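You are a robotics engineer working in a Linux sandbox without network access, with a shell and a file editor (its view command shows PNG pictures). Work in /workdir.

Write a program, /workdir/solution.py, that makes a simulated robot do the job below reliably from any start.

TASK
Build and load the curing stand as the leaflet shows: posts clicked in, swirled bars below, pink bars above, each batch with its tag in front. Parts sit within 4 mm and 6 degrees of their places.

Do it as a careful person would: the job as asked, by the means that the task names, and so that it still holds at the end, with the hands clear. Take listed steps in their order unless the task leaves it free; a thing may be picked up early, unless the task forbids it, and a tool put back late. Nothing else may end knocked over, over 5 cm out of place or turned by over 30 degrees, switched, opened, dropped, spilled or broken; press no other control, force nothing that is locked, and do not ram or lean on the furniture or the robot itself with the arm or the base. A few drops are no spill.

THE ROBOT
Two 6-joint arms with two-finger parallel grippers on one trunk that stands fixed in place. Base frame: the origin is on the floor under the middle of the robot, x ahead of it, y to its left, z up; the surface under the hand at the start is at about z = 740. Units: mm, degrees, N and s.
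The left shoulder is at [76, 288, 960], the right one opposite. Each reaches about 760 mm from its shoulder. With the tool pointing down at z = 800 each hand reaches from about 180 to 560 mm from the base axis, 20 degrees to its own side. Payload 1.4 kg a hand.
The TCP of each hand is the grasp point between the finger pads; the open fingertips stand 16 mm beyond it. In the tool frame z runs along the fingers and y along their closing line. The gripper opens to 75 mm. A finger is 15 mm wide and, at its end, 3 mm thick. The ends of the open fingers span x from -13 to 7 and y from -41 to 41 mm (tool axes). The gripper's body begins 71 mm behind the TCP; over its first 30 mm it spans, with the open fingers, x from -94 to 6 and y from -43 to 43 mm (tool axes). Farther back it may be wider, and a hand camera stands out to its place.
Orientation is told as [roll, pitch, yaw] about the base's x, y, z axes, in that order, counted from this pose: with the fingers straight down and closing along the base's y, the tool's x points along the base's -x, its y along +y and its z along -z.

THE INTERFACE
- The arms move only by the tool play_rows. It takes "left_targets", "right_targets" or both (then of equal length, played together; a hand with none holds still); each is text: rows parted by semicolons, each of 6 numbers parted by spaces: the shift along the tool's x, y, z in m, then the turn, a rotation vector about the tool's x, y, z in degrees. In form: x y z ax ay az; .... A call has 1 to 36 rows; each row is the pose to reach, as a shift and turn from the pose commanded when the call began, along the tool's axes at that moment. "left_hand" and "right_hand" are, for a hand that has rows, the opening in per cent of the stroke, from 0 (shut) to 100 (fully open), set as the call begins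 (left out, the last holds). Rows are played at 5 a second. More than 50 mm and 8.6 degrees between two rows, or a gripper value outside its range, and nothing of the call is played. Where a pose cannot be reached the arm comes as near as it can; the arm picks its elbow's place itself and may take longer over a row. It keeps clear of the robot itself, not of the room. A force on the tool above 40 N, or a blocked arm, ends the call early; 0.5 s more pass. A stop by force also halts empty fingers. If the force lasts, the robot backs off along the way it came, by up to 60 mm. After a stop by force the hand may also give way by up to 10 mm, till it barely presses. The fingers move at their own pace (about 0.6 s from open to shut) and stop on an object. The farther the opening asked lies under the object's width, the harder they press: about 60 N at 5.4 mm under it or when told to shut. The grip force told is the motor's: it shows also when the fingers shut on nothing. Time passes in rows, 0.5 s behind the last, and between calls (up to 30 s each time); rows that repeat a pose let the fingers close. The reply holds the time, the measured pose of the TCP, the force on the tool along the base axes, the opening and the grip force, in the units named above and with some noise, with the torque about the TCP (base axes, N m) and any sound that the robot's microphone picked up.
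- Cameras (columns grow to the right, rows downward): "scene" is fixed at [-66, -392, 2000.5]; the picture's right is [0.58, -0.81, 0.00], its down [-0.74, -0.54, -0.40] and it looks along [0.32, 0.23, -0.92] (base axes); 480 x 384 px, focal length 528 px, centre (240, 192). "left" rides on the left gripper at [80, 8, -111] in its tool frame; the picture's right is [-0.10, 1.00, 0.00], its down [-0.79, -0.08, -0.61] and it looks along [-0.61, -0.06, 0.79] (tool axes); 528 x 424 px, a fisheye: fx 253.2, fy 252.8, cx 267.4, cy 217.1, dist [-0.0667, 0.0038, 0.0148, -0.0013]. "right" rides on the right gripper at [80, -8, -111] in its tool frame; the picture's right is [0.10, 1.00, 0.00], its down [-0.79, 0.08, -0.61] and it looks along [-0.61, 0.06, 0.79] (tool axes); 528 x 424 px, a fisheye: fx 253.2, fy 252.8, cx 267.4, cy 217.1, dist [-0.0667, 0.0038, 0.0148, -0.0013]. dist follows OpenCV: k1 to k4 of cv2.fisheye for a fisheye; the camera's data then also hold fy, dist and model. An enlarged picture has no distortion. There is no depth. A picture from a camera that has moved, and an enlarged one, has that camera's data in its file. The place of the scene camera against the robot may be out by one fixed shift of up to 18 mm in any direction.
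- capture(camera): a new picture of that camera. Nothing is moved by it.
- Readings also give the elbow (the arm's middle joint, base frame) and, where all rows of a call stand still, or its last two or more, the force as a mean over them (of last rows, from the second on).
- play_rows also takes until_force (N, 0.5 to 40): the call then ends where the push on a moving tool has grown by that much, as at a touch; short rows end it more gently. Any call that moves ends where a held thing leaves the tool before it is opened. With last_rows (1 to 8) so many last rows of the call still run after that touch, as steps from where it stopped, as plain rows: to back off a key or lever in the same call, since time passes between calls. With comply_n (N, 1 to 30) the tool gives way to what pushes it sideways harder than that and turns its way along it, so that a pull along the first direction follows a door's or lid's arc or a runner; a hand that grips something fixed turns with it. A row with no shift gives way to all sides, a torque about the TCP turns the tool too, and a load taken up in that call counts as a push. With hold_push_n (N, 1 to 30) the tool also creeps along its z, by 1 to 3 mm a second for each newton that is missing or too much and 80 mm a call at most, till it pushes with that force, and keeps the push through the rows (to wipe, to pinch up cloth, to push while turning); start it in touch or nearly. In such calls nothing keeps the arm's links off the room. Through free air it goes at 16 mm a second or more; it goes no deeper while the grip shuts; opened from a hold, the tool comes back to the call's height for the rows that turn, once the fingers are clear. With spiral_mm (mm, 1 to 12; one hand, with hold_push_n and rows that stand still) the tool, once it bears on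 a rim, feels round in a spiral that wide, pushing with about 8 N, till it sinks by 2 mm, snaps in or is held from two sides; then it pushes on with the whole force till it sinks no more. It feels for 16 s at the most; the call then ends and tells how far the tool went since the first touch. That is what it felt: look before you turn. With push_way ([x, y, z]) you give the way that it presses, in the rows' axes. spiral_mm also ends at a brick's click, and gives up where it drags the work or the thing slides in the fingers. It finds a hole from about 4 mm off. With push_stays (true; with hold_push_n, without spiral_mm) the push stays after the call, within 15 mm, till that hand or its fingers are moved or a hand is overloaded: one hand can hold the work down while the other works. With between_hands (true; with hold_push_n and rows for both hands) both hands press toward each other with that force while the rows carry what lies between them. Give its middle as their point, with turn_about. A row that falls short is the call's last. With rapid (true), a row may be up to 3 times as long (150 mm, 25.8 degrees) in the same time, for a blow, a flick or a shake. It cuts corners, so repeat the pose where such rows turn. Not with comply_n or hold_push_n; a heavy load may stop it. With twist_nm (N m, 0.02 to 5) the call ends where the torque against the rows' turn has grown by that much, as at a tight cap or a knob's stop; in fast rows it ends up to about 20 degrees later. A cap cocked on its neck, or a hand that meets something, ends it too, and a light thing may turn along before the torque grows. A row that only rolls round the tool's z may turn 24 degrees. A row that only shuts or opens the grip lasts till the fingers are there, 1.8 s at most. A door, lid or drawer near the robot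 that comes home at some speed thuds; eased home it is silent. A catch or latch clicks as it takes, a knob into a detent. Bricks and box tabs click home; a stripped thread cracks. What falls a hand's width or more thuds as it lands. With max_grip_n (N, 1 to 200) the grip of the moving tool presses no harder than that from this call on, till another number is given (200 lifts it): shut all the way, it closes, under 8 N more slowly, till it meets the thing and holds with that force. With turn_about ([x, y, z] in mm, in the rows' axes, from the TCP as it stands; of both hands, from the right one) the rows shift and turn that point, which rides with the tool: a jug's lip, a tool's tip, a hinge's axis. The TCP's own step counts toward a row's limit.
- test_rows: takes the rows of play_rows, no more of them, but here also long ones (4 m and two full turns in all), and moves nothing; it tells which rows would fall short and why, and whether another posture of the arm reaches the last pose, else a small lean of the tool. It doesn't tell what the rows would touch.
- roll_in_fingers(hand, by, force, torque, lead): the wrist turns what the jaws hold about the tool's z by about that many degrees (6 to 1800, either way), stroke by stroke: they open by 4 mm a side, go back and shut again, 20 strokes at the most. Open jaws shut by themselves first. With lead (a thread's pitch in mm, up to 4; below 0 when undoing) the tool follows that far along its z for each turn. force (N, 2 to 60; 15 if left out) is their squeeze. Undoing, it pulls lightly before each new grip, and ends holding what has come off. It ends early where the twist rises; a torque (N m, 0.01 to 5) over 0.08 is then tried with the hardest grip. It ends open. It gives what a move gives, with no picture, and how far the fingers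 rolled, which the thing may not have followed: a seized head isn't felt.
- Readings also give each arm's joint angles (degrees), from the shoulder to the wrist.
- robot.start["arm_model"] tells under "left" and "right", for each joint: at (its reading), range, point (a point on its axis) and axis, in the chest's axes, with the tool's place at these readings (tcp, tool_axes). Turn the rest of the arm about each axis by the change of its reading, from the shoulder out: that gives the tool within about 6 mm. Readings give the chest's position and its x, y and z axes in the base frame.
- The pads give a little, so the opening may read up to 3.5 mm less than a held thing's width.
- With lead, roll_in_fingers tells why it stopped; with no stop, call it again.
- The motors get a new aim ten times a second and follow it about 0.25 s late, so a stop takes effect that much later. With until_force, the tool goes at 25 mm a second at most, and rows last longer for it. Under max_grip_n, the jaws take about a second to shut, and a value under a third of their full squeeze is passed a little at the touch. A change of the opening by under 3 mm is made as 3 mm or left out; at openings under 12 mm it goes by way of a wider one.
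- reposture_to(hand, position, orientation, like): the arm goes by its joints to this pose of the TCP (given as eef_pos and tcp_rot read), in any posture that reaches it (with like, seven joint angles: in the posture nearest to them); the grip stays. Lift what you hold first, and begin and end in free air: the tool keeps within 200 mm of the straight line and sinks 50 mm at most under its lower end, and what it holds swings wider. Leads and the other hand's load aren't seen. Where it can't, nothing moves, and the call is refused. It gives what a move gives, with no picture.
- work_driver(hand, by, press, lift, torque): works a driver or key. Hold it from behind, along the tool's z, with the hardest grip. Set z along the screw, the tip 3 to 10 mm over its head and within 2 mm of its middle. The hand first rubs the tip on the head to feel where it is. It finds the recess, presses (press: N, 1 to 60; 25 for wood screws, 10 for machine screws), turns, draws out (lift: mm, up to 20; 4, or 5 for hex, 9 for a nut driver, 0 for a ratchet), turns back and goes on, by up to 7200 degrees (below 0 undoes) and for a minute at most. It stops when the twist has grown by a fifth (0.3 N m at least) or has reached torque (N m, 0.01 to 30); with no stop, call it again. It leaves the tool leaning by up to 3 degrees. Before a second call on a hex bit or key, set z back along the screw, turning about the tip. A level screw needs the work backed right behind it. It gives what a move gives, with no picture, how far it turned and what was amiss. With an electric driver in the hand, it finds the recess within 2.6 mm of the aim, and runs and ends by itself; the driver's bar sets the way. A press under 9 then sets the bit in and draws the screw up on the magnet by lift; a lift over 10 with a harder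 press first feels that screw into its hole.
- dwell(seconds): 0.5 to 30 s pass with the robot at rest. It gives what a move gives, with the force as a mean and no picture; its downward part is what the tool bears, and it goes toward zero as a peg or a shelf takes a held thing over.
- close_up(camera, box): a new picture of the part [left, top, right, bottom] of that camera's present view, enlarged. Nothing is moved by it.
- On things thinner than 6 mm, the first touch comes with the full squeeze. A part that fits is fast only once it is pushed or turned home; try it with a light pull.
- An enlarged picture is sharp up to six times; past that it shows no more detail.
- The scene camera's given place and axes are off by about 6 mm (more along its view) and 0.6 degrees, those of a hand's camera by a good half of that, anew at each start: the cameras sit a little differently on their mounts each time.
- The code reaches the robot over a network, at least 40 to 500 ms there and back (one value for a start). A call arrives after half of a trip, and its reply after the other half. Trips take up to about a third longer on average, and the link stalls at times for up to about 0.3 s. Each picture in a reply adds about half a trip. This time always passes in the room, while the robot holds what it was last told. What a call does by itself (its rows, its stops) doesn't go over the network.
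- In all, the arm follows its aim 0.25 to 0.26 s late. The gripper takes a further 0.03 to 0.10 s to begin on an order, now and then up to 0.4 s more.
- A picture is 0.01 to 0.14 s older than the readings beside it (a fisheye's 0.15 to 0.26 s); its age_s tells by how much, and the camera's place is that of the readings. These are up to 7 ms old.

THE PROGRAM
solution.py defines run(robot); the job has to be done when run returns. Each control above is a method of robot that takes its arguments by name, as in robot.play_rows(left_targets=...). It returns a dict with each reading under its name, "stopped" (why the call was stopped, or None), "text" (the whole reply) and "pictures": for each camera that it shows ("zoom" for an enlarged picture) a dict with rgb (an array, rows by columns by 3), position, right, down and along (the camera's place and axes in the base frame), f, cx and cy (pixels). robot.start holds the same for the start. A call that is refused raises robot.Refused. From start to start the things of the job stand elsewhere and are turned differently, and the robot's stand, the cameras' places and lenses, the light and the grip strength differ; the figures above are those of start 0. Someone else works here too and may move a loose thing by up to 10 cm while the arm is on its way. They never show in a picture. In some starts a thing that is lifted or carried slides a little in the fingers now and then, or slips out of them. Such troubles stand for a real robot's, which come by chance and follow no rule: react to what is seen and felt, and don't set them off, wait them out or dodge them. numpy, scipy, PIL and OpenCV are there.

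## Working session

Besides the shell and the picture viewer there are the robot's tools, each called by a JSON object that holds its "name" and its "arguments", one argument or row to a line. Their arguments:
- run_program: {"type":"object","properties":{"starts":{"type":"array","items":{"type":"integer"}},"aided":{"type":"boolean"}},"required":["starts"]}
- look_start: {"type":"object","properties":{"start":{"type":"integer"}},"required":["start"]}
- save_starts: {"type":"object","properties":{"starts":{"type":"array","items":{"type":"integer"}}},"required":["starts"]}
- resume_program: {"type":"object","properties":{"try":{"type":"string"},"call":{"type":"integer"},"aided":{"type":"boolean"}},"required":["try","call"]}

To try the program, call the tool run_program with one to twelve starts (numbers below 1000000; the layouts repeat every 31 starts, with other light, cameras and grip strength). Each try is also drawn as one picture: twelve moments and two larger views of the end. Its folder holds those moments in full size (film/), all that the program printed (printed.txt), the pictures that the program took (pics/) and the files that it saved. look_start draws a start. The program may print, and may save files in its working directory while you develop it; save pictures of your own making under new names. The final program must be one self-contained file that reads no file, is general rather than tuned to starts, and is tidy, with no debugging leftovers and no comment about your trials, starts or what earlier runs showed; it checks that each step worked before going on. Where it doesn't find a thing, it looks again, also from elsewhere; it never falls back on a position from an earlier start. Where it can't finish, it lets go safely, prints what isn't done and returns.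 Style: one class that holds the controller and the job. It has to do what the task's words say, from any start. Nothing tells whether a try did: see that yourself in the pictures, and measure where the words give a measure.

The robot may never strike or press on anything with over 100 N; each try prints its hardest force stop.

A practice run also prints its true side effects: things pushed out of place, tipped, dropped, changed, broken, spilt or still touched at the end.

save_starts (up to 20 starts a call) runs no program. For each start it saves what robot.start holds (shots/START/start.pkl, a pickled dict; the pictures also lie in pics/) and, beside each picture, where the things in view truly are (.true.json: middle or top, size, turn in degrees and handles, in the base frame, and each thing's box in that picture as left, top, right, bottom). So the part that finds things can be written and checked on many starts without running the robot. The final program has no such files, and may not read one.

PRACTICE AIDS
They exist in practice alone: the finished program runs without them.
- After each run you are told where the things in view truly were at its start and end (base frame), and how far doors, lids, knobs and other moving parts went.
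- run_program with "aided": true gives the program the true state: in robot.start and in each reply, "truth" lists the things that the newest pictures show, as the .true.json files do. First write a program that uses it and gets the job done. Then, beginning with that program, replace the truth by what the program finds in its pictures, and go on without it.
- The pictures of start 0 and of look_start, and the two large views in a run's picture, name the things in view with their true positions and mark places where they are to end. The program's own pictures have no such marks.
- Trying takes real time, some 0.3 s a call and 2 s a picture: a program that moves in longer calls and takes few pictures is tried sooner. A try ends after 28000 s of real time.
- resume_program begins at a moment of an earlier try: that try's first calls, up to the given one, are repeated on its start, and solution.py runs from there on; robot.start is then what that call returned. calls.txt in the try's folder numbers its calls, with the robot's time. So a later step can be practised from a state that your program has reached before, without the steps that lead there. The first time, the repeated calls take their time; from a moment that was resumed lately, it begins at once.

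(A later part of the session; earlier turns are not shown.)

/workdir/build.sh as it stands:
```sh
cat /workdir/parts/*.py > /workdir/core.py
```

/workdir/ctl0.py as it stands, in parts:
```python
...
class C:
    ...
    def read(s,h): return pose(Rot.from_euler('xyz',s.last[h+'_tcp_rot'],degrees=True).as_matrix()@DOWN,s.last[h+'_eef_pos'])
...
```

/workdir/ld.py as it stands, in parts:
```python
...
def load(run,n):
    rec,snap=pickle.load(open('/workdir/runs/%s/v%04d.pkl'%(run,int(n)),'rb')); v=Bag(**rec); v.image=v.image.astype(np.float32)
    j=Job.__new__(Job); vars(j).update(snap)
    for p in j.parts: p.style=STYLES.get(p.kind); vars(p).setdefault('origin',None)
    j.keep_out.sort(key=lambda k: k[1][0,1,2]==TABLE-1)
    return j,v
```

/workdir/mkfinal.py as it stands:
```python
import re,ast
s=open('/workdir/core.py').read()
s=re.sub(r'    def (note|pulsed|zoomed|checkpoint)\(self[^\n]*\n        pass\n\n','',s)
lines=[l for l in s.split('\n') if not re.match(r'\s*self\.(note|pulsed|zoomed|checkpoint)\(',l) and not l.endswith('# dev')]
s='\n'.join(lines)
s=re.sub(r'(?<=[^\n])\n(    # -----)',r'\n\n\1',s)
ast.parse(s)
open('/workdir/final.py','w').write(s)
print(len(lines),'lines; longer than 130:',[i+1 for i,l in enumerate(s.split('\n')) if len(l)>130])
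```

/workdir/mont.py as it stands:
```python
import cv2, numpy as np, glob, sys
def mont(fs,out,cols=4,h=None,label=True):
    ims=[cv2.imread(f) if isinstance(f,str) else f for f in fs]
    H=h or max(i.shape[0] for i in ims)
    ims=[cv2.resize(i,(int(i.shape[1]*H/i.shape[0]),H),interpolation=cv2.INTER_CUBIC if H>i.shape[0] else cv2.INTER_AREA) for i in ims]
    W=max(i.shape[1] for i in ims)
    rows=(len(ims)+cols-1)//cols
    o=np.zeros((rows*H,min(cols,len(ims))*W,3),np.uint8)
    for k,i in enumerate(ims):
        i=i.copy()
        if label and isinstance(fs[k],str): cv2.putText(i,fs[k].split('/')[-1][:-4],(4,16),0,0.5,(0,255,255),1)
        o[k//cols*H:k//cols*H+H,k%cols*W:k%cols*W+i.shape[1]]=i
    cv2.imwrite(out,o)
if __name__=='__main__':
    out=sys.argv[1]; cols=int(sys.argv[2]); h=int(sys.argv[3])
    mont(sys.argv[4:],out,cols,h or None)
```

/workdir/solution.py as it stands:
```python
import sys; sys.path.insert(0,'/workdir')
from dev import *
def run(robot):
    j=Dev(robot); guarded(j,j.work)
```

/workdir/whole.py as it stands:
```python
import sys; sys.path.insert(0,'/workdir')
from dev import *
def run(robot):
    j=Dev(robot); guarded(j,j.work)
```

View /workdir/runs/064_start20/film.png

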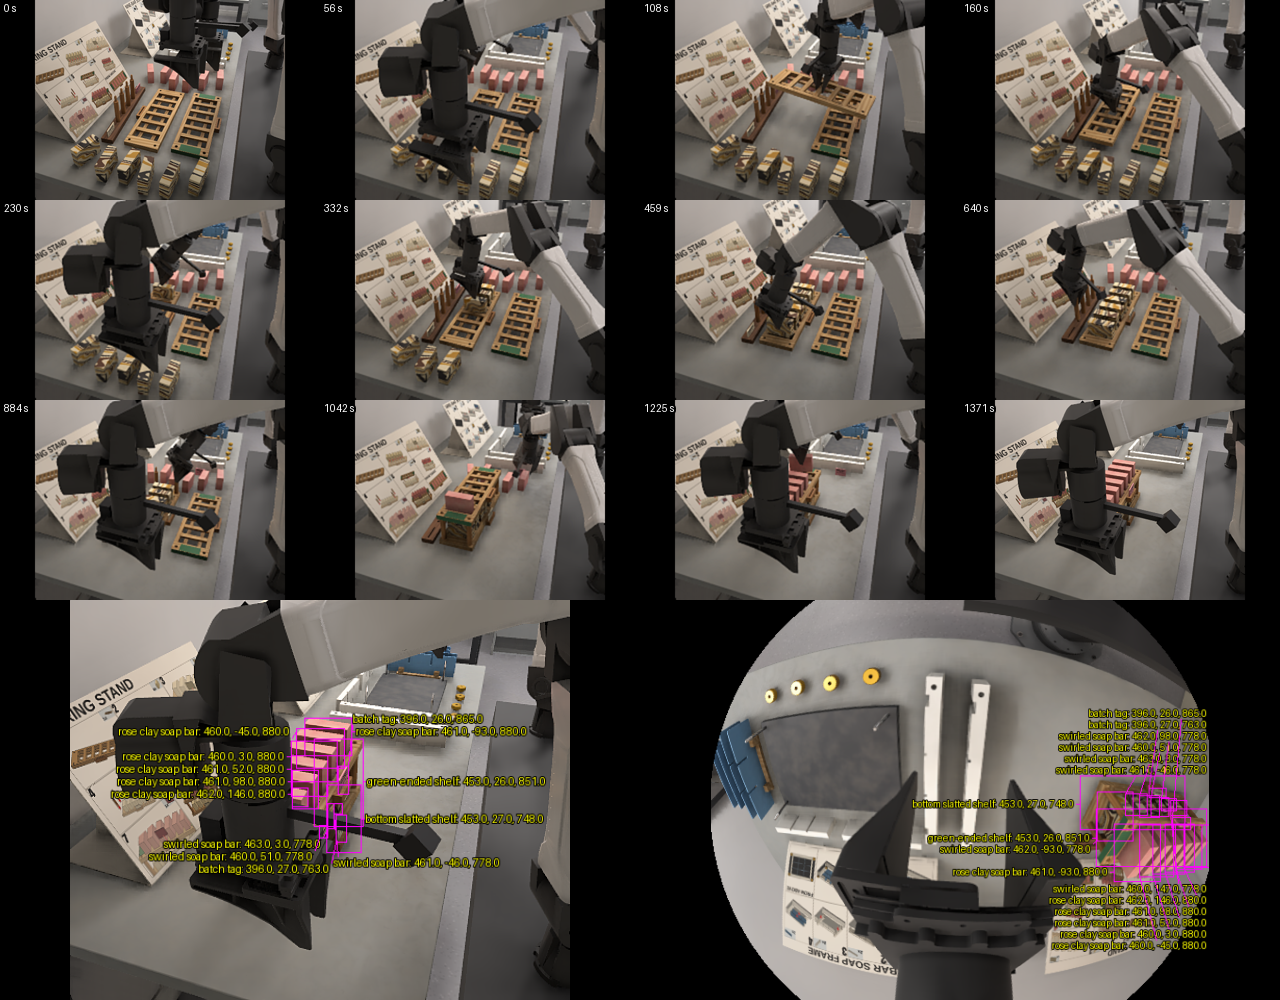

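```bash
cd /workdir; cp -r parts parts_bak14; sh build.sh; python3 mkfinal.py; cp final.py solution.py; cp final.py final_065.py; wc -l final.py; awk 'length>130{print FNR": "length}' final.py; grep -n "note\|# dev\|checkpoint\|pulsed\|zoomed" final.py; python3 -c "import ast;ast.parse(open('final.py').read())"; python3 -m pyflakes final.py 2>&1 | head
```

```text
1972 lines; longer than 130: []
1972 final.py
python3.13: No module named pyflakes
```

{"name": "run_program", "arguments": {
  "starts": [193,194,195,196,197,198,199,200,201,202,203,204]
}}

```text
start 193: the program ran to its end; ended at 1285 s after 626 calls; force stops 0; side effects: none; picture: runs/065_start193/film.png
truly, at the start (base frame, mm): bottom slatted shelf middle [413.0, -81.0, 748.0], turned -94.0 degrees; green-ended shelf middle [240.0, -80.0, 748.0], turned -88.0 degrees; swirled soap bar middle [211.0, 163.0, 770.0], turned -90.0 degrees; swirled soap bar middle [262.0, 151.0, 770.0], turned -94.0 degrees; swirled soap bar middle [343.0, 186.0, 770.0], turned -91.0 degrees; swirled soap bar middle [391.0, 204.0, 770.0], turned -94.0 degrees; swirled soap bar middle [446.0, 172.0, 770.0], turned -79.0 degrees; swirled soap bar middle [526.0, 193.0, 770.0], turned -77.0 degrees; batch tag middle [547.0, 79.0, 764.0], turned -94.0 degrees; rose clay soap bar middle [209.0, -362.0, 770.0], turned -104.0 degrees; rose clay soap bar middle [267.0, -352.0, 770.0], turned -95.0 degrees; rose clay soap bar middle [314.0, -323.0, 770.0], turned -90.0 degrees; rose clay soap bar middle [370.0, -334.0, 770.0], turned -88.0 degrees; rose clay soap bar middle [447.0, -346.0, 770.0], turned -92.0 degrees; rose clay soap bar middle [519.0, -315.0, 770.0], turned -112.0 degrees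; batch tag middle [529.0, -190.0, 764.0], turned -94.0 degrees
truly, at the end (base frame, mm): bottom slatted shelf middle [413.0, -80.0, 748.0], turned -93.0 degrees; green-ended shelf middle [412.0, -81.0, 851.0], turned -93.0 degrees; swirled soap bar middle [425.0, -9.0, 778.0], turned -3.0 degrees; swirled soap bar middle [413.0, -200.0, 778.0], turned 177.0 degrees; swirled soap bar middle [421.0, -104.0, 778.0], turned -3.0 degrees; swirled soap bar middle [423.0, -57.0, 778.0], turned -3.0 degrees; swirled soap bar middle [418.0, -154.0, 778.0], turned 175.0 degrees; swirled soap bar middle [430.0, 38.0, 778.0], turned -3.0 degrees; batch tag middle [356.0, -76.0, 763.0], turned -94.0 degrees; rose clay soap bar middle [425.0, -8.0, 880.0], turned -4.0 degrees; rose clay soap bar middle [428.0, 40.0, 880.0], turned -3.0 degrees; rose clay soap bar middle [422.0, -56.0, 880.0], turned -3.0 degrees; rose clay soap bar middle [419.0, -105.0, 880.0], turned -3.0 degrees; rose clay soap bar middle [415.0, -153.0, 880.0], turned 177.0 degrees; rose clay soap bar middle [413.0, -200.0, 880.0], turned 177.0 degrees; batch tag middle [356.0, -77.0, 865.0], turned -93.0 degrees
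The stand is built and loaded.

start 194: the program ran to its end; ended at 1191 s after 730 calls; force stops 0; side effects: none; picture: runs/065_start194/film.png
truly, at the start (base frame, mm): bottom slatted shelf middle [422.0, 80.0, 748.0], turned -91.0 degrees; green-ended shelf middle [240.0, 82.0, 748.0], turned -91.0 degrees; swirled soap bar middle [210.0, 319.0, 770.0], turned -78.0 degrees; swirled soap bar middle [266.0, 348.0, 770.0], turned -87.0 degrees; swirled soap bar middle [322.0, 323.0, 770.0], turned -83.0 degrees; swirled soap bar middle [401.0, 369.0, 770.0], turned -88.0 degrees; swirled soap bar middle [450.0, 326.0, 770.0], turned -86.0 degrees; swirled soap bar middle [525.0, 343.0, 770.0], turned -100.0 degrees; batch tag middle [558.0, 203.0, 764.0], turned -96.0 degrees; rose clay soap bar middle [207.0, -153.0, 770.0], turned -101.0 degrees; rose clay soap bar middle [263.0, -180.0, 770.0], turned -90.0 degrees; rose clay soap bar middle [327.0, -212.0, 770.0], turned -100.0 degrees; rose clay soap bar middle [396.0, -187.0, 770.0], turned -91.0 degrees; rose clay soap bar middle [457.0, -193.0, 770.0], turned -86.0 degrees; rose clay soap bar middle [529.0, -164.0, 770.0], turned -56.0 degrees; batch tag middle [530.0, -65.0, 764.0], turned -96.0 degrees
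truly, at the end (base frame, mm): bottom slatted shelf middle [421.0, 80.0, 748.0], turned -91.0 degrees; green-ended shelf middle [422.0, 79.0, 851.0], turned -91.0 degrees; swirled soap bar middle [426.0, 9.0, 778.0], turned 179.0 degrees; swirled soap bar middle [425.0, -40.0, 778.0], turned -1.0 degrees; swirled soap bar middle [428.0, 56.0, 778.0], turned -2.0 degrees; swirled soap bar middle [430.0, 103.0, 778.0], turned -2.0 degrees; swirled soap bar middle [431.0, 150.0, 778.0], turned -1.0 degrees; swirled soap bar middle [430.0, 199.0, 778.0], turned 179.0 degrees; batch tag middle [363.0, 81.0, 763.0], turned -91.0 degrees; rose clay soap bar middle [432.0, 104.0, 880.0], turned 0.0 degrees; rose clay soap bar middle [432.0, 198.0, 880.0], turned -1.0 degrees; rose clay soap bar middle [432.0, 151.0, 880.0], turned -1.0 degrees; rose clay soap bar middle [429.0, 55.0, 880.0], turned 180.0 degrees; rose clay soap bar middle [430.0, 7.0, 880.0], turned 179.0 degrees; rose clay soap bar middle [428.0, -40.0, 880.0], turned -1.0 degrees; batch tag middle [364.0, 80.0, 865.0], turned -92.0 degrees
The stand is built and loaded.

start 195: the program ran to its end; ended at 1307 s after 809 calls; force stops 0; side effects: none; picture: runs/065_start195/film.png
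truly, at the start (base frame, mm): bottom slatted shelf middle [470.0, -122.0, 748.0], turned -89.0 degrees; green-ended shelf middle [285.0, -132.0, 748.0], turned -89.0 degrees; swirled soap bar middle [267.0, 124.0, 770.0], turned -101.0 degrees; swirled soap bar middle [330.0, 137.0, 770.0], turned -82.0 degrees; swirled soap bar middle [380.0, 111.0, 770.0], turned -92.0 degrees; swirled soap bar middle [434.0, 165.0, 770.0], turned -90.0 degrees; swirled soap bar middle [492.0, 130.0, 770.0], turned -103.0 degrees; swirled soap bar middle [590.0, 153.0, 770.0], turned -91.0 degrees; batch tag middle [607.0, 32.0, 764.0], turned -96.0 degrees; rose clay soap bar middle [246.0, -363.0, 770.0], turned -98.0 degrees; rose clay soap bar middle [323.0, -402.0, 770.0], turned -77.0 degrees; rose clay soap bar middle [386.0, -363.0, 770.0], turned -96.0 degrees; rose clay soap bar middle [451.0, -382.0, 770.0], turned -92.0 degrees; rose clay soap bar middle [511.0, -398.0, 770.0], turned -89.0 degrees; rose clay soap bar middle [626.0, -367.0, 770.0], turned -107.0 degrees; batch tag middle [578.0, -237.0, 764.0], turned -96.0 degrees
truly, at the end (base frame, mm): bottom slatted shelf middle [469.0, -122.0, 748.0], turned -89.0 degrees; green-ended shelf middle [469.0, -121.0, 851.0], turned -89.0 degrees; swirled soap bar middle [479.0, -242.0, 778.0], turned -178.0 degrees; swirled soap bar middle [479.0, -193.0, 778.0], turned -178.0 degrees; swirled soap bar middle [480.0, -145.0, 778.0], turned -179.0 degrees; swirled soap bar middle [476.0, -98.0, 778.0], turned 1.0 degrees; swirled soap bar middle [476.0, -50.0, 778.0], turned 1.0 degrees; swirled soap bar middle [477.0, -2.0, 778.0], turned 1.0 degrees; batch tag middle [413.0, -124.0, 763.0], turned -89.0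 degrees; rose clay soap bar middle [474.0, 0.0, 880.0], turned 2.0 degrees; rose clay soap bar middle [476.0, -48.0, 880.0], turned 2.0 degrees; rose clay soap bar middle [477.0, -95.0, 880.0], turned 2.0 degrees; rose clay soap bar middle [478.0, -143.0, 880.0], turned 1.0 degrees; rose clay soap bar middle [478.0, -193.0, 880.0], turned -178.0 degrees; rose clay soap bar middle [482.0, -240.0, 880.0], turned 2.0 degrees; batch tag middle [412.0, -123.0, 865.0], turned -89.0 degrees
The stand is built and loaded.

start 196: the program ran to its end; ended at 1435 s after 705 calls; force stops 0; side effects: none; picture: runs/065_start196/film.png
truly, at the start (base frame, mm): bottom slatted shelf middle [409.0, -64.0, 748.0], turned -91.0 degrees; green-ended shelf middle [257.0, -63.0, 748.0], turned -90.0 degrees; swirled soap bar middle [215.0, 218.0, 770.0], turned -94.0 degrees; swirled soap bar middle [272.0, 199.0, 770.0], turned -86.0 degrees; swirled soap bar middle [322.0, 215.0, 770.0], turned -94.0 degrees; swirled soap bar middle [398.0, 168.0, 770.0], turned -97.0 degrees; swirled soap bar middle [454.0, 184.0, 770.0], turned -86.0 degrees; swirled soap bar middle [522.0, 218.0, 770.0], turned -103.0 degrees; batch tag middle [527.0, 63.0, 764.0], turned -87.0 degrees; rose clay soap bar middle [204.0, -304.0, 770.0], turned -80.0 degrees; rose clay soap bar middle [282.0, -354.0, 770.0], turned -93.0 degrees; rose clay soap bar middle [335.0, -329.0, 770.0], turned -93.0 degrees; rose clay soap bar middle [399.0, -309.0, 770.0], turned -98.0 degrees; rose clay soap bar middle [462.0, -358.0, 770.0], turned -93.0 degrees; rose clay soap bar middle [568.0, -310.0, 770.0], turned -91.0 degrees; batch tag middle [541.0, -207.0, 764.0], turned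 -87.0 degrees
truly, at the end (base frame, mm): bottom slatted shelf middle [409.0, -64.0, 748.0], turned -91.0 degrees; green-ended shelf middle [409.0, -63.0, 851.0], turned -90.0 degrees; swirled soap bar middle [414.0, -185.0, 778.0], turned 179.0 degrees; swirled soap bar middle [416.0, -136.0, 778.0], turned 180.0 degrees; swirled soap bar middle [417.0, -90.0, 778.0], turned -1.0 degrees; swirled soap bar middle [420.0, -41.0, 778.0], turned 179.0 degrees; swirled soap bar middle [418.0, 7.0, 778.0], turned -1.0 degrees; swirled soap bar middle [420.0, 55.0, 778.0], turned 179.0 degrees; batch tag middle [352.0, -63.0, 763.0], turned -91.0 degrees; rose clay soap bar middle [417.0, -183.0, 880.0], turned 180.0 degrees; rose clay soap bar middle [418.0, 57.0, 880.0], turned 0.0 degrees; rose clay soap bar middle [419.0, 9.0, 880.0], turned 180.0 degrees; rose clay soap bar middle [417.0, -40.0, 880.0], turned 0.0 degrees; rose clay soap bar middle [416.0, -88.0, 880.0], turned 0.0 degrees; rose clay soap bar middle [415.0, -136.0, 880.0], turned 0.0 degrees; batch tag middle [351.0, -62.0, 865.0], turned -90.0 degrees
The stand is built and loaded.

start 197: the program ran to its end; ended at 1452 s after 776 calls; force stops 0; side effects: none; picture: runs/065_start197/film.png
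truly, at the start (base frame, mm): bottom slatted shelf middle [415.0, 30.0, 748.0], turned -90.0 degrees; green-ended shelf middle [242.0, 31.0, 748.0], turned -88.0 degrees; swirled soap bar middle [189.0, 266.0, 770.0], turned -85.0 degrees; swirled soap bar middle [243.0, 294.0, 770.0], turned -96.0 degrees; swirled soap bar middle [303.0, 302.0, 770.0], turned -97.0 degrees; swirled soap bar middle [382.0, 265.0, 770.0], turned -85.0 degrees; swirled soap bar middle [455.0, 264.0, 770.0], turned -83.0 degrees; swirled soap bar middle [542.0, 291.0, 770.0], turned -87.0 degrees; batch tag middle [544.0, 158.0, 764.0], turned -95.0 degrees; rose clay soap bar middle [196.0, -242.0, 770.0], turned -87.0 degrees; rose clay soap bar middle [260.0, -211.0, 770.0], turned -81.0 degrees; rose clay soap bar middle [332.0, -244.0, 770.0], turned -104.0 degrees; rose clay soap bar middle [399.0, -247.0, 770.0], turned -88.0 degrees; rose clay soap bar middle [458.0, -231.0, 770.0], turned -95.0 degrees; rose clay soap bar middle [535.0, -220.0, 770.0], turned -107.0 degrees; batch tag middle [522.0, -111.0, 764.0], turned -95.0 degrees
truly, at the end (base frame, mm): bottom slatted shelf middle [415.0, 30.0, 748.0], turned -90.0 degrees; green-ended shelf middle [415.0, 30.0, 851.0], turned -90.0 degrees; swirled soap bar middle [423.0, 150.0, 778.0], turned 180.0 degrees; swirled soap bar middle [424.0, -90.0, 778.0], turned 0.0 degrees; swirled soap bar middle [423.0, -43.0, 778.0], turned 180.0 degrees; swirled soap bar middle [423.0, 6.0, 778.0], turned 0.0 degrees; swirled soap bar middle [423.0, 54.0, 778.0], turned 0.0 degrees; swirled soap bar middle [421.0, 103.0, 778.0], turned 0.0 degrees; batch tag middle [358.0, 31.0, 763.0], turned -90.0 degrees; rose clay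 soap bar middle [424.0, -89.0, 880.0], turned -180.0 degrees; rose clay soap bar middle [426.0, 150.0, 880.0], turned 0.0 degrees; rose clay soap bar middle [424.0, 55.0, 880.0], turned -180.0 degrees; rose clay soap bar middle [424.0, 7.0, 880.0], turned -180.0 degrees; rose clay soap bar middle [426.0, 101.0, 880.0], turned 180.0 degrees; rose clay soap bar middle [423.0, -42.0, 880.0], turned -180.0 degrees; batch tag middle [359.0, 29.0, 865.0], turned -91.0 degrees
The stand is built and loaded.

start 198: the program ran to its end; ended at 1201 s after 680 calls; force stops 0; side effects: none; picture: runs/065_start198/film.png
truly, at the start (base frame, mm): bottom slatted shelf middle [415.0, -70.0, 748.0], turned -90.0 degrees; green-ended shelf middle [231.0, -86.0, 748.0], turned -89.0 degrees; swirled soap bar middle [197.0, 203.0, 770.0], turned -102.0 degrees; swirled soap bar middle [260.0, 157.0, 770.0], turned -96.0 degrees; swirled soap bar middle [314.0, 165.0, 770.0], turned -83.0 degrees; swirled soap bar middle [401.0, 187.0, 770.0], turned -84.0 degrees; swirled soap bar middle [461.0, 170.0, 770.0], turned -91.0 degrees; swirled soap bar middle [523.0, 159.0, 770.0], turned -93.0 degrees; batch tag middle [517.0, 49.0, 764.0], turned -87.0 degrees; rose clay soap bar middle [216.0, -347.0, 770.0], turned -78.0 degrees; rose clay soap bar middle [280.0, -337.0, 770.0], turned -91.0 degrees; rose clay soap bar middle [336.0, -303.0, 770.0], turned -87.0 degrees; rose clay soap bar middle [397.0, -306.0, 770.0], turned -96.0 degrees; rose clay soap bar middle [453.0, -355.0, 770.0], turned -87.0 degrees; rose clay soap bar middle [542.0, -352.0, 770.0], turned -64.0 degrees; batch tag middle [531.0, -221.0, 764.0], turned -87.0 degrees
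truly, at the end (base frame, mm): bottom slatted shelf middle [413.0, -69.0, 748.0], turned -90.0 degrees; green-ended shelf middle [414.0, -69.0, 851.0], turned -90.0 degrees; swirled soap bar middle [420.0, 51.0, 778.0], turned 0.0 degrees; swirled soap bar middle [420.0, -189.0, 778.0], turned -179.0 degrees; swirled soap bar middle [425.0, -140.0, 778.0], turned -180.0 degrees; swirled soap bar middle [421.0, -93.0, 778.0], turned 1.0 degrees; swirled soap bar middle [422.0, -46.0, 778.0], turned 0.0 degrees; swirled soap bar middle [422.0, 5.0, 778.0], turned 1.0 degrees; batch tag middle [357.0, -68.0, 763.0], turned -90.0 degrees; rose clay soap bar middle [422.0, 52.0, 880.0], turned 1.0 degrees; rose clay soap bar middle [420.0, 3.0, 880.0], turned 1.0 degrees; rose clay soap bar middle [422.0, -45.0, 880.0], turned 1.0 degrees; rose clay soap bar middle [422.0, -94.0, 880.0], turned 1.0 degrees; rose clay soap bar middle [424.0, -141.0, 880.0], turned -179.0 degrees; rose clay soap bar middle [424.0, -187.0, 880.0], turned 1.0 degrees; batch tag middle [357.0, -69.0, 865.0], turned -89.0 degrees
The stand is built and loaded.

start 199: the program ran to its end; ended at 1367 s after 743 calls; force stops 0; side effects: none; picture: runs/065_start199/film.png
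truly, at the start (base frame, mm): bottom slatted shelf middle [425.0, 80.0, 748.0], turned -88.0 degrees; green-ended shelf middle [257.0, 89.0, 748.0], turned -87.0 degrees; swirled soap bar middle [204.0, 344.0, 770.0], turned -87.0 degrees; swirled soap bar middle [269.0, 360.0, 770.0], turned -94.0 degrees; swirled soap bar middle [317.0, 329.0, 770.0], turned -88.0 degrees; swirled soap bar middle [391.0, 328.0, 770.0], turned -79.0 degrees; swirled soap bar middle [462.0, 345.0, 770.0], turned -95.0 degrees; swirled soap bar middle [534.0, 353.0, 770.0], turned -71.0 degrees; batch tag middle [539.0, 208.0, 764.0], turned -90.0 degrees; rose clay soap bar middle [198.0, -191.0, 770.0], turned -103.0 degrees; rose clay soap bar middle [260.0, -202.0, 770.0], turned -83.0 degrees; rose clay soap bar middle [324.0, -192.0, 770.0], turned -107.0 degrees; rose clay soap bar middle [388.0, -199.0, 770.0], turned -96.0 degrees; rose clay soap bar middle [444.0, -180.0, 770.0], turned -78.0 degrees; rose clay soap bar middle [528.0, -159.0, 770.0], turned -88.0 degrees; batch tag middle [539.0, -62.0, 764.0], turned -90.0 degrees
truly, at the end (base frame, mm): bottom slatted shelf middle [425.0, 80.0, 748.0], turned -88.0 degrees; green-ended shelf middle [425.0, 80.0, 851.0], turned -88.0 degrees; swirled soap bar middle [435.0, 8.0, 778.0], turned -178.0 degrees; swirled soap bar middle [436.0, -38.0, 778.0], turned -178.0 degrees; swirled soap bar middle [432.0, 57.0, 778.0], turned 2.0 degrees; swirled soap bar middle [432.0, 103.0, 778.0], turned 2.0 degrees; swirled soap bar middle [429.0, 152.0, 778.0], turned -178.0 degrees; swirled soap bar middle [427.0, 201.0, 778.0], turned 2.0 degrees; batch tag middle [368.0, 79.0, 763.0], turned -88.0 degrees; rose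 clay soap bar middle [438.0, -41.0, 880.0], turned 2.0 degrees; rose clay soap bar middle [428.0, 200.0, 880.0], turned 2.0 degrees; rose clay soap bar middle [430.0, 153.0, 880.0], turned 2.0 degrees; rose clay soap bar middle [434.0, 57.0, 880.0], turned -178.0 degrees; rose clay soap bar middle [434.0, 106.0, 880.0], turned -178.0 degrees; rose clay soap bar middle [437.0, 9.0, 880.0], turned -178.0 degrees; batch tag middle [368.0, 77.0, 865.0], turned -88.0 degrees
The stand is built and loaded.

start 200: the program ran to its end; ended at 1605 s after 788 calls; force stops 0; side effects: none; picture: runs/065_start200/film.png
truly, at the start (base frame, mm): bottom slatted shelf middle [416.0, 87.0, 748.0], turned -88.0 degrees; green-ended shelf middle [244.0, 87.0, 748.0], turned -86.0 degrees; swirled soap bar middle [192.0, 326.0, 770.0], turned -73.0 degrees; swirled soap bar middle [276.0, 326.0, 770.0], turned -97.0 degrees; swirled soap bar middle [339.0, 369.0, 770.0], turned -85.0 degrees; swirled soap bar middle [405.0, 330.0, 770.0], turned -91.0 degrees; swirled soap bar middle [450.0, 331.0, 770.0], turned -89.0 degrees; swirled soap bar middle [563.0, 356.0, 770.0], turned -79.0 degrees; batch tag middle [550.0, 218.0, 764.0], turned -92.0 degrees; rose clay soap bar middle [200.0, -209.0, 770.0], turned -97.0 degrees; rose clay soap bar middle [257.0, -175.0, 770.0], turned -102.0 degrees; rose clay soap bar middle [326.0, -174.0, 770.0], turned -77.0 degrees; rose clay soap bar middle [390.0, -196.0, 770.0], turned -99.0 degrees; rose clay soap bar middle [459.0, -191.0, 770.0], turned -93.0 degrees; rose clay soap bar middle [580.0, -174.0, 770.0], turned -125.0 degrees; batch tag middle [541.0, -52.0, 764.0], turned -92.0 degrees
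truly, at the end (base frame, mm): bottom slatted shelf middle [416.0, 87.0, 748.0], turned -88.0 degrees; green-ended shelf middle [415.0, 87.0, 851.0], turned -88.0 degrees; swirled soap bar middle [418.0, 208.0, 778.0], turned -178.0 degrees; swirled soap bar middle [431.0, -33.0, 778.0], turned -178.0 degrees; swirled soap bar middle [427.0, 15.0, 778.0], turned 2.0 degrees; swirled soap bar middle [424.0, 64.0, 778.0], turned 2.0 degrees; swirled soap bar middle [424.0, 110.0, 778.0], turned 2.0 degrees; swirled soap bar middle [423.0, 158.0, 778.0], turned 2.0 degrees; batch tag middle [358.0, 86.0, 763.0], turned -88.0 degrees; rose clay soap bar middle [424.0, 110.0, 880.0], turned 3.0 degrees; rose clay soap bar middle [418.0, 207.0, 880.0], turned 2.0 degrees; rose clay soap bar middle [422.0, 159.0, 880.0], turned 3.0 degrees; rose clay soap bar middle [425.0, 64.0, 880.0], turned -177.0 degrees; rose clay soap bar middle [427.0, 15.0, 880.0], turned -177.0 degrees; rose clay soap bar middle [428.0, -32.0, 880.0], turned -177.0 degrees; batch tag middle [359.0, 84.0, 865.0], turned -88.0 degrees
The stand is built and loaded.

start 201: the program ran to its end; ended at 640 s after 352 calls; force stops 0; side effects: none; picture: runs/065_start201/film.png
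truly, at the start (base frame, mm): bottom slatted shelf middle [465.0, -70.0, 748.0], turned -90.0 degrees; green-ended shelf middle [290.0, -80.0, 748.0], turned -87.0 degrees; swirled soap bar middle [250.0, 159.0, 770.0], turned -80.0 degrees; swirled soap bar middle [324.0, 173.0, 770.0], turned -91.0 degrees; swirled soap bar middle [384.0, 195.0, 770.0], turned -71.0 degrees; swirled soap bar middle [449.0, 178.0, 770.0], turned -90.0 degrees; swirled soap bar middle [496.0, 163.0, 770.0], turned -87.0 degrees; swirled soap bar middle [582.0, 179.0, 770.0], turned -99.0 degrees; batch tag middle [598.0, 71.0, 764.0], turned -95.0 degrees; rose clay soap bar middle [245.0, -365.0, 770.0], turned -76.0 degrees; rose clay soap bar middle [317.0, -366.0, 770.0], turned -93.0 degrees; rose clay soap bar middle [389.0, -329.0, 770.0], turned -91.0 degrees; rose clay soap bar middle [437.0, -311.0, 770.0], turned -89.0 degrees; rose clay soap bar middle [506.0, -364.0, 770.0], turned -102.0 degrees; rose clay soap bar middle [598.0, -344.0, 770.0], turned -87.0 degrees; batch tag middle [576.0, -198.0, 764.0], turned -95.0 degrees
truly, at the end (base frame, mm): bottom slatted shelf middle [435.0, -75.0, 748.0], turned -80.0 degrees; green-ended shelf middle [290.0, -80.0, 748.0], turned -87.0 degrees; swirled soap bar middle [465.0, -194.0, 778.0], turned -170.0 degrees; swirled soap bar middle [458.0, -156.0, 781.0], turned -170.0 degrees; swirled soap bar middle [449.0, -116.0, 779.0], turned -170.0 degrees; swirled soap bar middle [442.0, -70.0, 778.0], turned -170.0 degrees; swirled soap bar middle [418.0, -29.0, 785.0], turned -29.0 degrees; swirled soap bar middle [421.0, 44.0, 778.0], turned 9.0 degrees; batch tag middle [378.0, -83.0, 758.0], turned -78.0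 degrees; rose clay soap bar middle [245.0, -365.0, 770.0], turned -76.0 degrees; rose clay soap bar middle [317.0, -366.0, 770.0], turned -93.0 degrees; rose clay soap bar middle [389.0, -329.0, 770.0], turned -91.0 degrees; rose clay soap bar middle [437.0, -311.0, 770.0], turned -89.0 degrees; rose clay soap bar middle [506.0, -364.0, 770.0], turned -102.0 degrees; rose clay soap bar middle [598.0, -344.0, 770.0], turned -87.0 degrees; batch tag middle [567.0, -193.0, 764.0], turned -92.0 degrees
Stopped because no arm reaches. Not in place: swirl tag (1), post (4), green shelf (1), pink bar (6), rose tag (1).

start 202: the program ran to its end; ended at 1174 s after 701 calls; force stops 0; side effects: none; picture: runs/065_start202/film.png
truly, at the start (base frame, mm): bottom slatted shelf middle [415.0, 80.0, 748.0], turned -90.0 degrees; green-ended shelf middle [246.0, 69.0, 748.0], turned -91.0 degrees; swirled soap bar middle [206.0, 312.0, 770.0], turned -80.0 degrees; swirled soap bar middle [280.0, 351.0, 770.0], turned -96.0 degrees; swirled soap bar middle [335.0, 351.0, 770.0], turned -93.0 degrees; swirled soap bar middle [384.0, 310.0, 770.0], turned -91.0 degrees; swirled soap bar middle [443.0, 350.0, 770.0], turned -105.0 degrees; swirled soap bar middle [505.0, 355.0, 770.0], turned -102.0 degrees; batch tag middle [526.0, 224.0, 764.0], turned -91.0 degrees; rose clay soap bar middle [203.0, -174.0, 770.0], turned -67.0 degrees; rose clay soap bar middle [270.0, -169.0, 770.0], turned -92.0 degrees; rose clay soap bar middle [332.0, -181.0, 770.0], turned -80.0 degrees; rose clay soap bar middle [390.0, -171.0, 770.0], turned -88.0 degrees; rose clay soap bar middle [449.0, -157.0, 770.0], turned -70.0 degrees; rose clay soap bar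 middle [522.0, -190.0, 770.0], turned -105.0 degrees; batch tag middle [520.0, -46.0, 764.0], turned -91.0 degrees
truly, at the end (base frame, mm): bottom slatted shelf middle [414.0, 80.0, 748.0], turned -90.0 degrees; green-ended shelf middle [414.0, 80.0, 851.0], turned -90.0 degrees; swirled soap bar middle [422.0, -39.0, 778.0], turned 180.0 degrees; swirled soap bar middle [420.0, 8.0, 778.0], turned 179.0 degrees; swirled soap bar middle [420.0, 55.0, 778.0], turned 0.0 degrees; swirled soap bar middle [422.0, 103.0, 778.0], turned 0.0 degrees; swirled soap bar middle [423.0, 151.0, 778.0], turned 180.0 degrees; swirled soap bar middle [421.0, 199.0, 778.0], turned 179.0 degrees; batch tag middle [356.0, 81.0, 763.0], turned -90.0 degrees; rose clay soap bar middle [423.0, -40.0, 880.0], turned 180.0 degrees; rose clay soap bar middle [423.0, 200.0, 880.0], turned 0.0 degrees; rose clay soap bar middle [424.0, 153.0, 880.0], turned 0.0 degrees; rose clay soap bar middle [424.0, 103.0, 880.0], turned 180.0 degrees; rose clay soap bar middle [423.0, 58.0, 880.0], turned -180.0 degrees; rose clay soap bar middle [421.0, 8.0, 880.0], turned -180.0 degrees; batch tag middle [357.0, 80.0, 865.0], turned -90.0 degrees
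The stand is built and loaded.

start 203: the program ran to its end; ended at 1495 s after 880 calls; force stops 0; side effects: none; picture: runs/065_start203/film.png
truly, at the start (base frame, mm): bottom slatted shelf middle [456.0, 21.0, 748.0], turned -87.0 degrees; green-ended shelf middle [279.0, 32.0, 748.0], turned -85.0 degrees; swirled soap bar middle [192.0, 290.0, 770.0], turned -79.0 degrees; swirled soap bar middle [274.0, 278.0, 770.0], turned -81.0 degrees; swirled soap bar middle [332.0, 288.0, 770.0], turned -94.0 degrees; swirled soap bar middle [392.0, 292.0, 770.0], turned -72.0 degrees; swirled soap bar middle [465.0, 287.0, 770.0], turned -90.0 degrees; swirled soap bar middle [555.0, 287.0, 770.0], turned -122.0 degrees; batch tag middle [575.0, 169.0, 764.0], turned -90.0 degrees; rose clay soap bar middle [188.0, -266.0, 770.0], turned -100.0 degrees; rose clay soap bar middle [277.0, -246.0, 770.0], turned -99.0 degrees; rose clay soap bar middle [340.0, -243.0, 770.0], turned -90.0 degrees; rose clay soap bar middle [397.0, -244.0, 770.0], turned -82.0 degrees; rose clay soap bar middle [454.0, -227.0, 770.0], turned -93.0 degrees; rose clay soap bar middle [538.0, -254.0, 770.0], turned -69.0 degrees; corner post middle [574.0, 109.0, 805.0], turned 90.0 degrees
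truly, at the end (base frame, mm): bottom slatted shelf middle [457.0, 21.0, 748.0], turned -87.0 degrees; green-ended shelf middle [457.0, 21.0, 851.0], turned -87.0 degrees; swirled soap bar middle [457.0, 141.0, 778.0], turned -177.0 degrees; swirled soap bar middle [471.0, -99.0, 778.0], turned 3.0 degrees; swirled soap bar middle [469.0, -51.0, 778.0], turned 3.0 degrees; swirled soap bar middle [468.0, -4.0, 778.0], turned 3.0 degrees; swirled soap bar middle [464.0, 44.0, 778.0], turned 3.0 degrees; swirled soap bar middle [462.0, 93.0, 778.0], turned -177.0 degrees; batch tag middle [400.0, 19.0, 763.0], turned -87.0 degrees; rose clay soap bar middle [472.0, -98.0, 880.0], turned -177.0 degrees; rose clay soap bar middle [460.0, 142.0, 880.0], turned 4.0 degrees; rose clay soap bar middle [462.0, 94.0, 880.0], turned -177.0 degrees; rose clay soap bar middle [465.0, 46.0, 880.0], turned 3.0 degrees; rose clay soap bar middle [466.0, -3.0, 880.0], turned -177.0 degrees; rose clay soap bar middle [468.0, -50.0, 880.0], turned 3.0 degrees; batch tag middle [399.0, 18.0, 865.0], turned -87.0 degrees
The stand is built and loaded.

start 204: the program ran to its end; ended at 1181 s after 686 calls; force stops 0; side effects: none; picture: runs/065_start204/film.png
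truly, at the start (base frame, mm): bottom slatted shelf middle [417.0, -61.0, 748.0], turned -89.0 degrees; green-ended shelf middle [251.0, -86.0, 748.0], turned -91.0 degrees; swirled soap bar middle [197.0, 154.0, 770.0], turned -92.0 degrees; swirled soap bar middle [264.0, 172.0, 770.0], turned -70.0 degrees; swirled soap bar middle [329.0, 197.0, 770.0], turned -88.0 degrees; swirled soap bar middle [402.0, 201.0, 770.0], turned -95.0 degrees; swirled soap bar middle [458.0, 196.0, 770.0], turned -94.0 degrees; swirled soap bar middle [518.0, 173.0, 770.0], turned -87.0 degrees; batch tag middle [526.0, 55.0, 764.0], turned -90.0 degrees; rose clay soap bar middle [204.0, -344.0, 770.0], turned -98.0 degrees; rose clay soap bar middle [258.0, -338.0, 770.0], turned -95.0 degrees; rose clay soap bar middle [327.0, -364.0, 770.0], turned -82.0 degrees; rose clay soap bar middle [394.0, -304.0, 770.0], turned -76.0 degrees; rose clay soap bar middle [456.0, -327.0, 770.0], turned -87.0 degrees; rose clay soap bar middle [526.0, -338.0, 770.0], turned -110.0 degrees; batch tag middle [527.0, -215.0, 764.0], turned -90.0 degrees
truly, at the end (base frame, mm): bottom slatted shelf middle [417.0, -61.0, 748.0], turned -89.0 degrees; green-ended shelf middle [417.0, -61.0, 851.0], turned -89.0 degrees; swirled soap bar middle [422.0, 60.0, 778.0], turned 2.0 degrees; swirled soap bar middle [429.0, -181.0, 778.0], turned -178.0 degrees; swirled soap bar middle [429.0, -133.0, 778.0], turned -179.0 degrees; swirled soap bar middle [426.0, -85.0, 778.0], turned 2.0 degrees; swirled soap bar middle [424.0, -37.0, 778.0], turned 1.0 degrees; swirled soap bar middle [425.0, 10.0, 778.0], turned 1.0 degrees; batch tag middle [360.0, -62.0, 763.0], turned -88.0 degrees; rose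 clay soap bar middle [428.0, -180.0, 880.0], turned -178.0 degrees; rose clay soap bar middle [423.0, 59.0, 880.0], turned 2.0 degrees; rose clay soap bar middle [423.0, 13.0, 880.0], turned 2.0 degrees; rose clay soap bar middle [423.0, -36.0, 880.0], turned 2.0 degrees; rose clay soap bar middle [424.0, -85.0, 880.0], turned -178.0 degrees; rose clay soap bar middle [426.0, -131.0, 880.0], turned 2.0 degrees; batch tag middle [360.0, -61.0, 865.0], turned -89.0 degrees
The stand is built and loaded.
```

```bash
cd /workdir; ls runs/065_start201; head -5 runs/065_start201/calls.txt | cut -c1-250; ls runs/065_start201/pics/*.png | sed 's/.*\///; s/.png//' | tr '\n' ' ' | tail -c 900
```

```text
calls.txt
film
film.png
pics
printed.txt
solution.py
1 2.6 s play_rows
2 6.5 s play_rows
3 10.3 s play_rows
4 10.5 s capture
5 13.2 s play_rows
8_right 064_right 068_right 071_right 073_right 076_right 079_right 088_right 089_zoom 095_right 101_right 104_right 106_right 108_right 111_right 115_right 128_right 129_zoom 134_right 141_right 144_right 146_right 148_right 151_right 157_left 163_right 168_right 173_right 176_right 177_zoom 182_right 191_right 195_right 197_right 199_right 202_right 207_left 215_left 216_zoom 220_left 226_left 228_left 230_left 232_left 235_left 239_left 242_left 246_left 247_zoom 252_left 255_left 258_left 260_left 262_left 265_left 267_left 270_left 272_left 276_left 279_left 281_left 288_left 291_left 293_left 297_left 298_zoom 302_left 303_zoom 317_left 318_zoom 326_left 329_left 331_left 332_zoom 335_left 336_zoom 345_left 346_zoom 348_left 349_zoom 355_left 356_zoom 359_left 360_zoom 369_left 370_zoom 372_left 373_zoom 376_left 378_left 383_right 385_right 387_right 389_right 391_right 392_right 
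```

View /workdir/runs/065_start201/film.png

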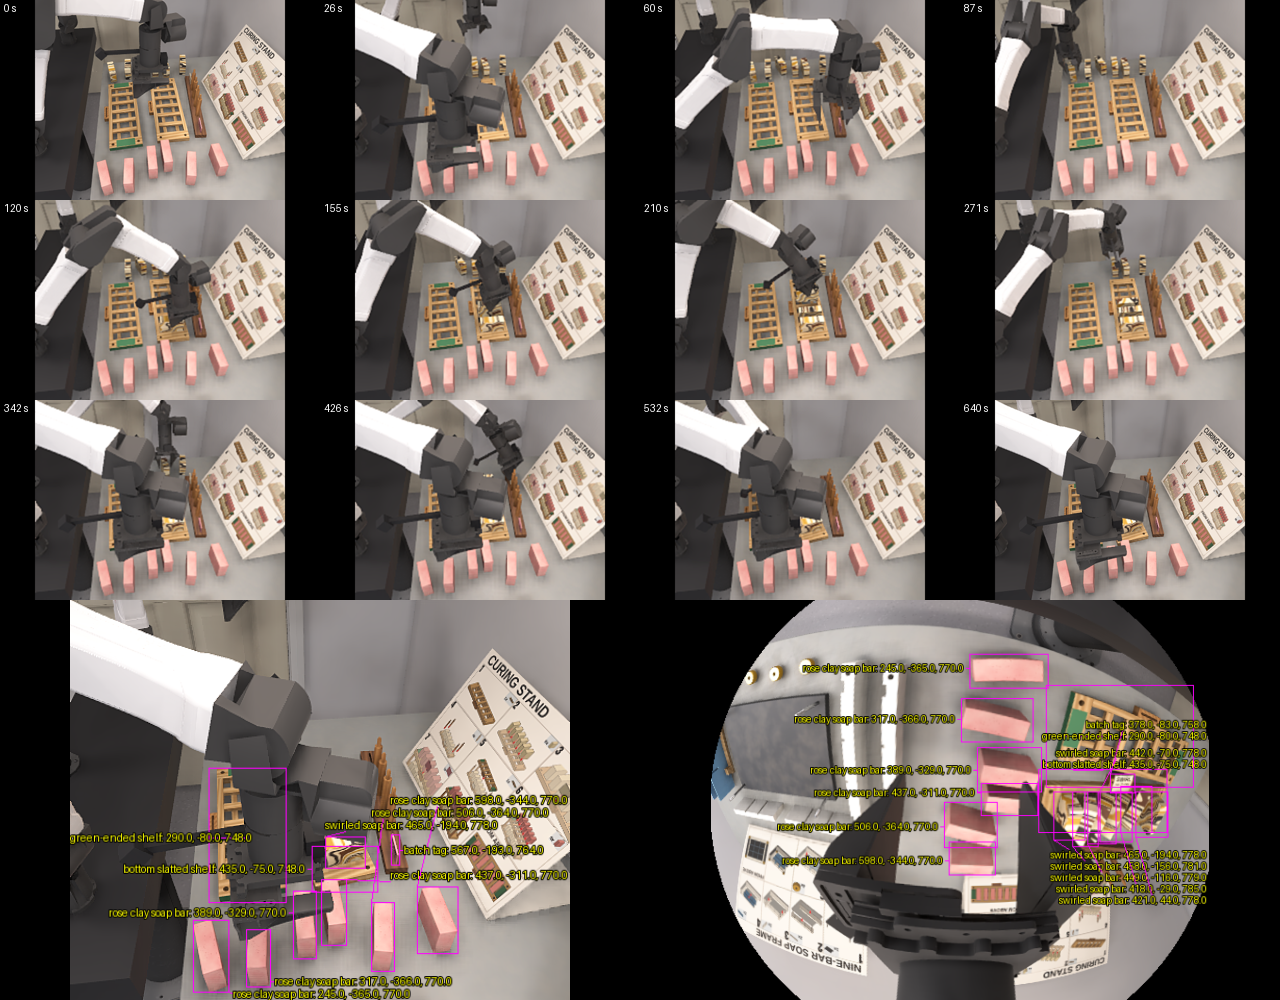

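```bash
cd /workdir; P=runs/065_start201/pics; python3 mont.py v/m.jpg 4 330 $P/281_left.png $P/288_left.png $P/293_left.png $P/297_left.png $P/302_left.png $P/317_left.png $P/326_left.png $P/329_left.png $P/331_left.png $P/335_left.png $P/345_left.png $P/348_left.png $P/359_left.png $P/372_left.png $P/376_left.png $P/378_left.png; sed -n '255,300p' runs/065_start201/calls.txt | awk '{printf "%s:%s:%s ",$1,$2,substr($4,1,4)}'
```

```text
255:469.6:play 256:469.7:capt 257:477.8:play 258:480.0:play 259:480.1:capt 260:480.6:clos 261:482.0:play 262:483.2:play 263:484.4:play 264:484.5:capt 265:484.9:clos 266:486.3:play 267:487.8:play 268:489.0:play 269:490.2:play 270:491.4:play 271:492.6:play 272:493.9:play 273:495.1:play 274:496.3:play 275:497.6:play 276:498.8:play 277:500.0:play 278:501.2:play 279:501.4:capt 280:501.8:clos 281:503.2:play 282:504.4:play 283:505.7:play 284:506.9:play 285:508.1:play 286:509.4:play 287:509.5:capt 288:512.5:play 289:519.6:play 290:519.7:capt 291:528.1:play 292:528.2:capt 293:528.6:clos 294:531.8:play 295:531.9:capt 296:532.3:clos 297:533.8:play 298:535.0:play 299:536.2:play 300:537.5:play 
```

View /workdir/v/m.jpg

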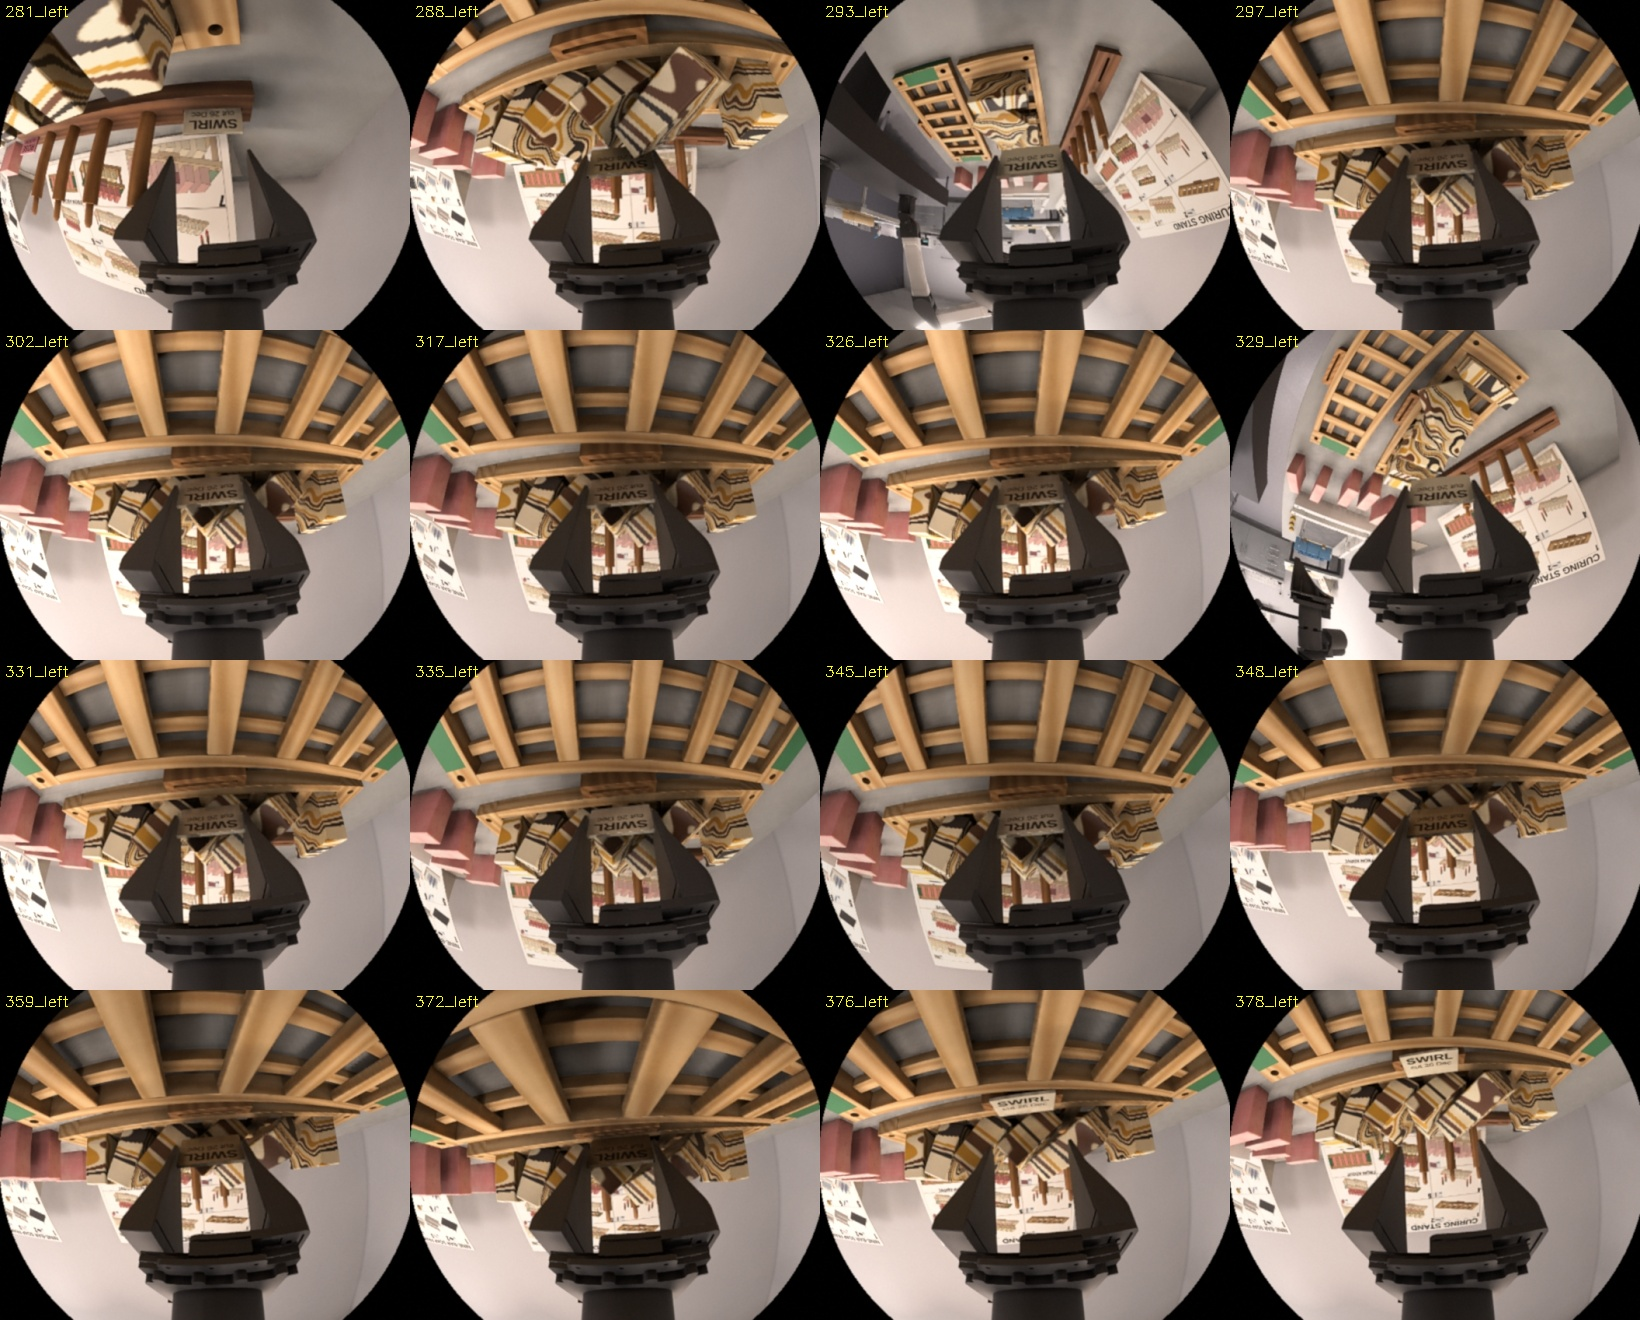

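```bash
cd /workdir; for n in 276 279 281 288; do python3 -c "
import json;d=json.load(open('runs/065_start201/pics/${n}_left.json'));print($n,d['position'],d['along'])"; done; sed -n '236,253p' runs/065_start201/calls.txt | awk '{printf "%s:%s:%s ",$1,$2,substr($4,1,4)}'; cp whole.py solution.py
```

```text
276 [480.0, 102.8, 866.0] [0.8801, -0.1904, -0.4349]
279 [483.1, 101.7, 868.7] [0.8888, -0.1709, -0.4254]
281 [482.2, 99.2, 869.0] [0.8862, -0.1756, -0.4286]
288 [307.3, -54.0, 867.0] [0.953, -0.0377, -0.3008]
236:429.5:capt 237:430.9:play 238:432.2:play 239:433.4:play 240:433.5:capt 241:434.9:play 242:436.1:play 243:436.2:capt 244:437.6:play 245:437.7:capt 246:440.5:play 247:441.8:play 248:444.2:play 249:447.0:play 250:453.1:play 251:453.2:capt 252:456.6:play 253:463.7:play 
```

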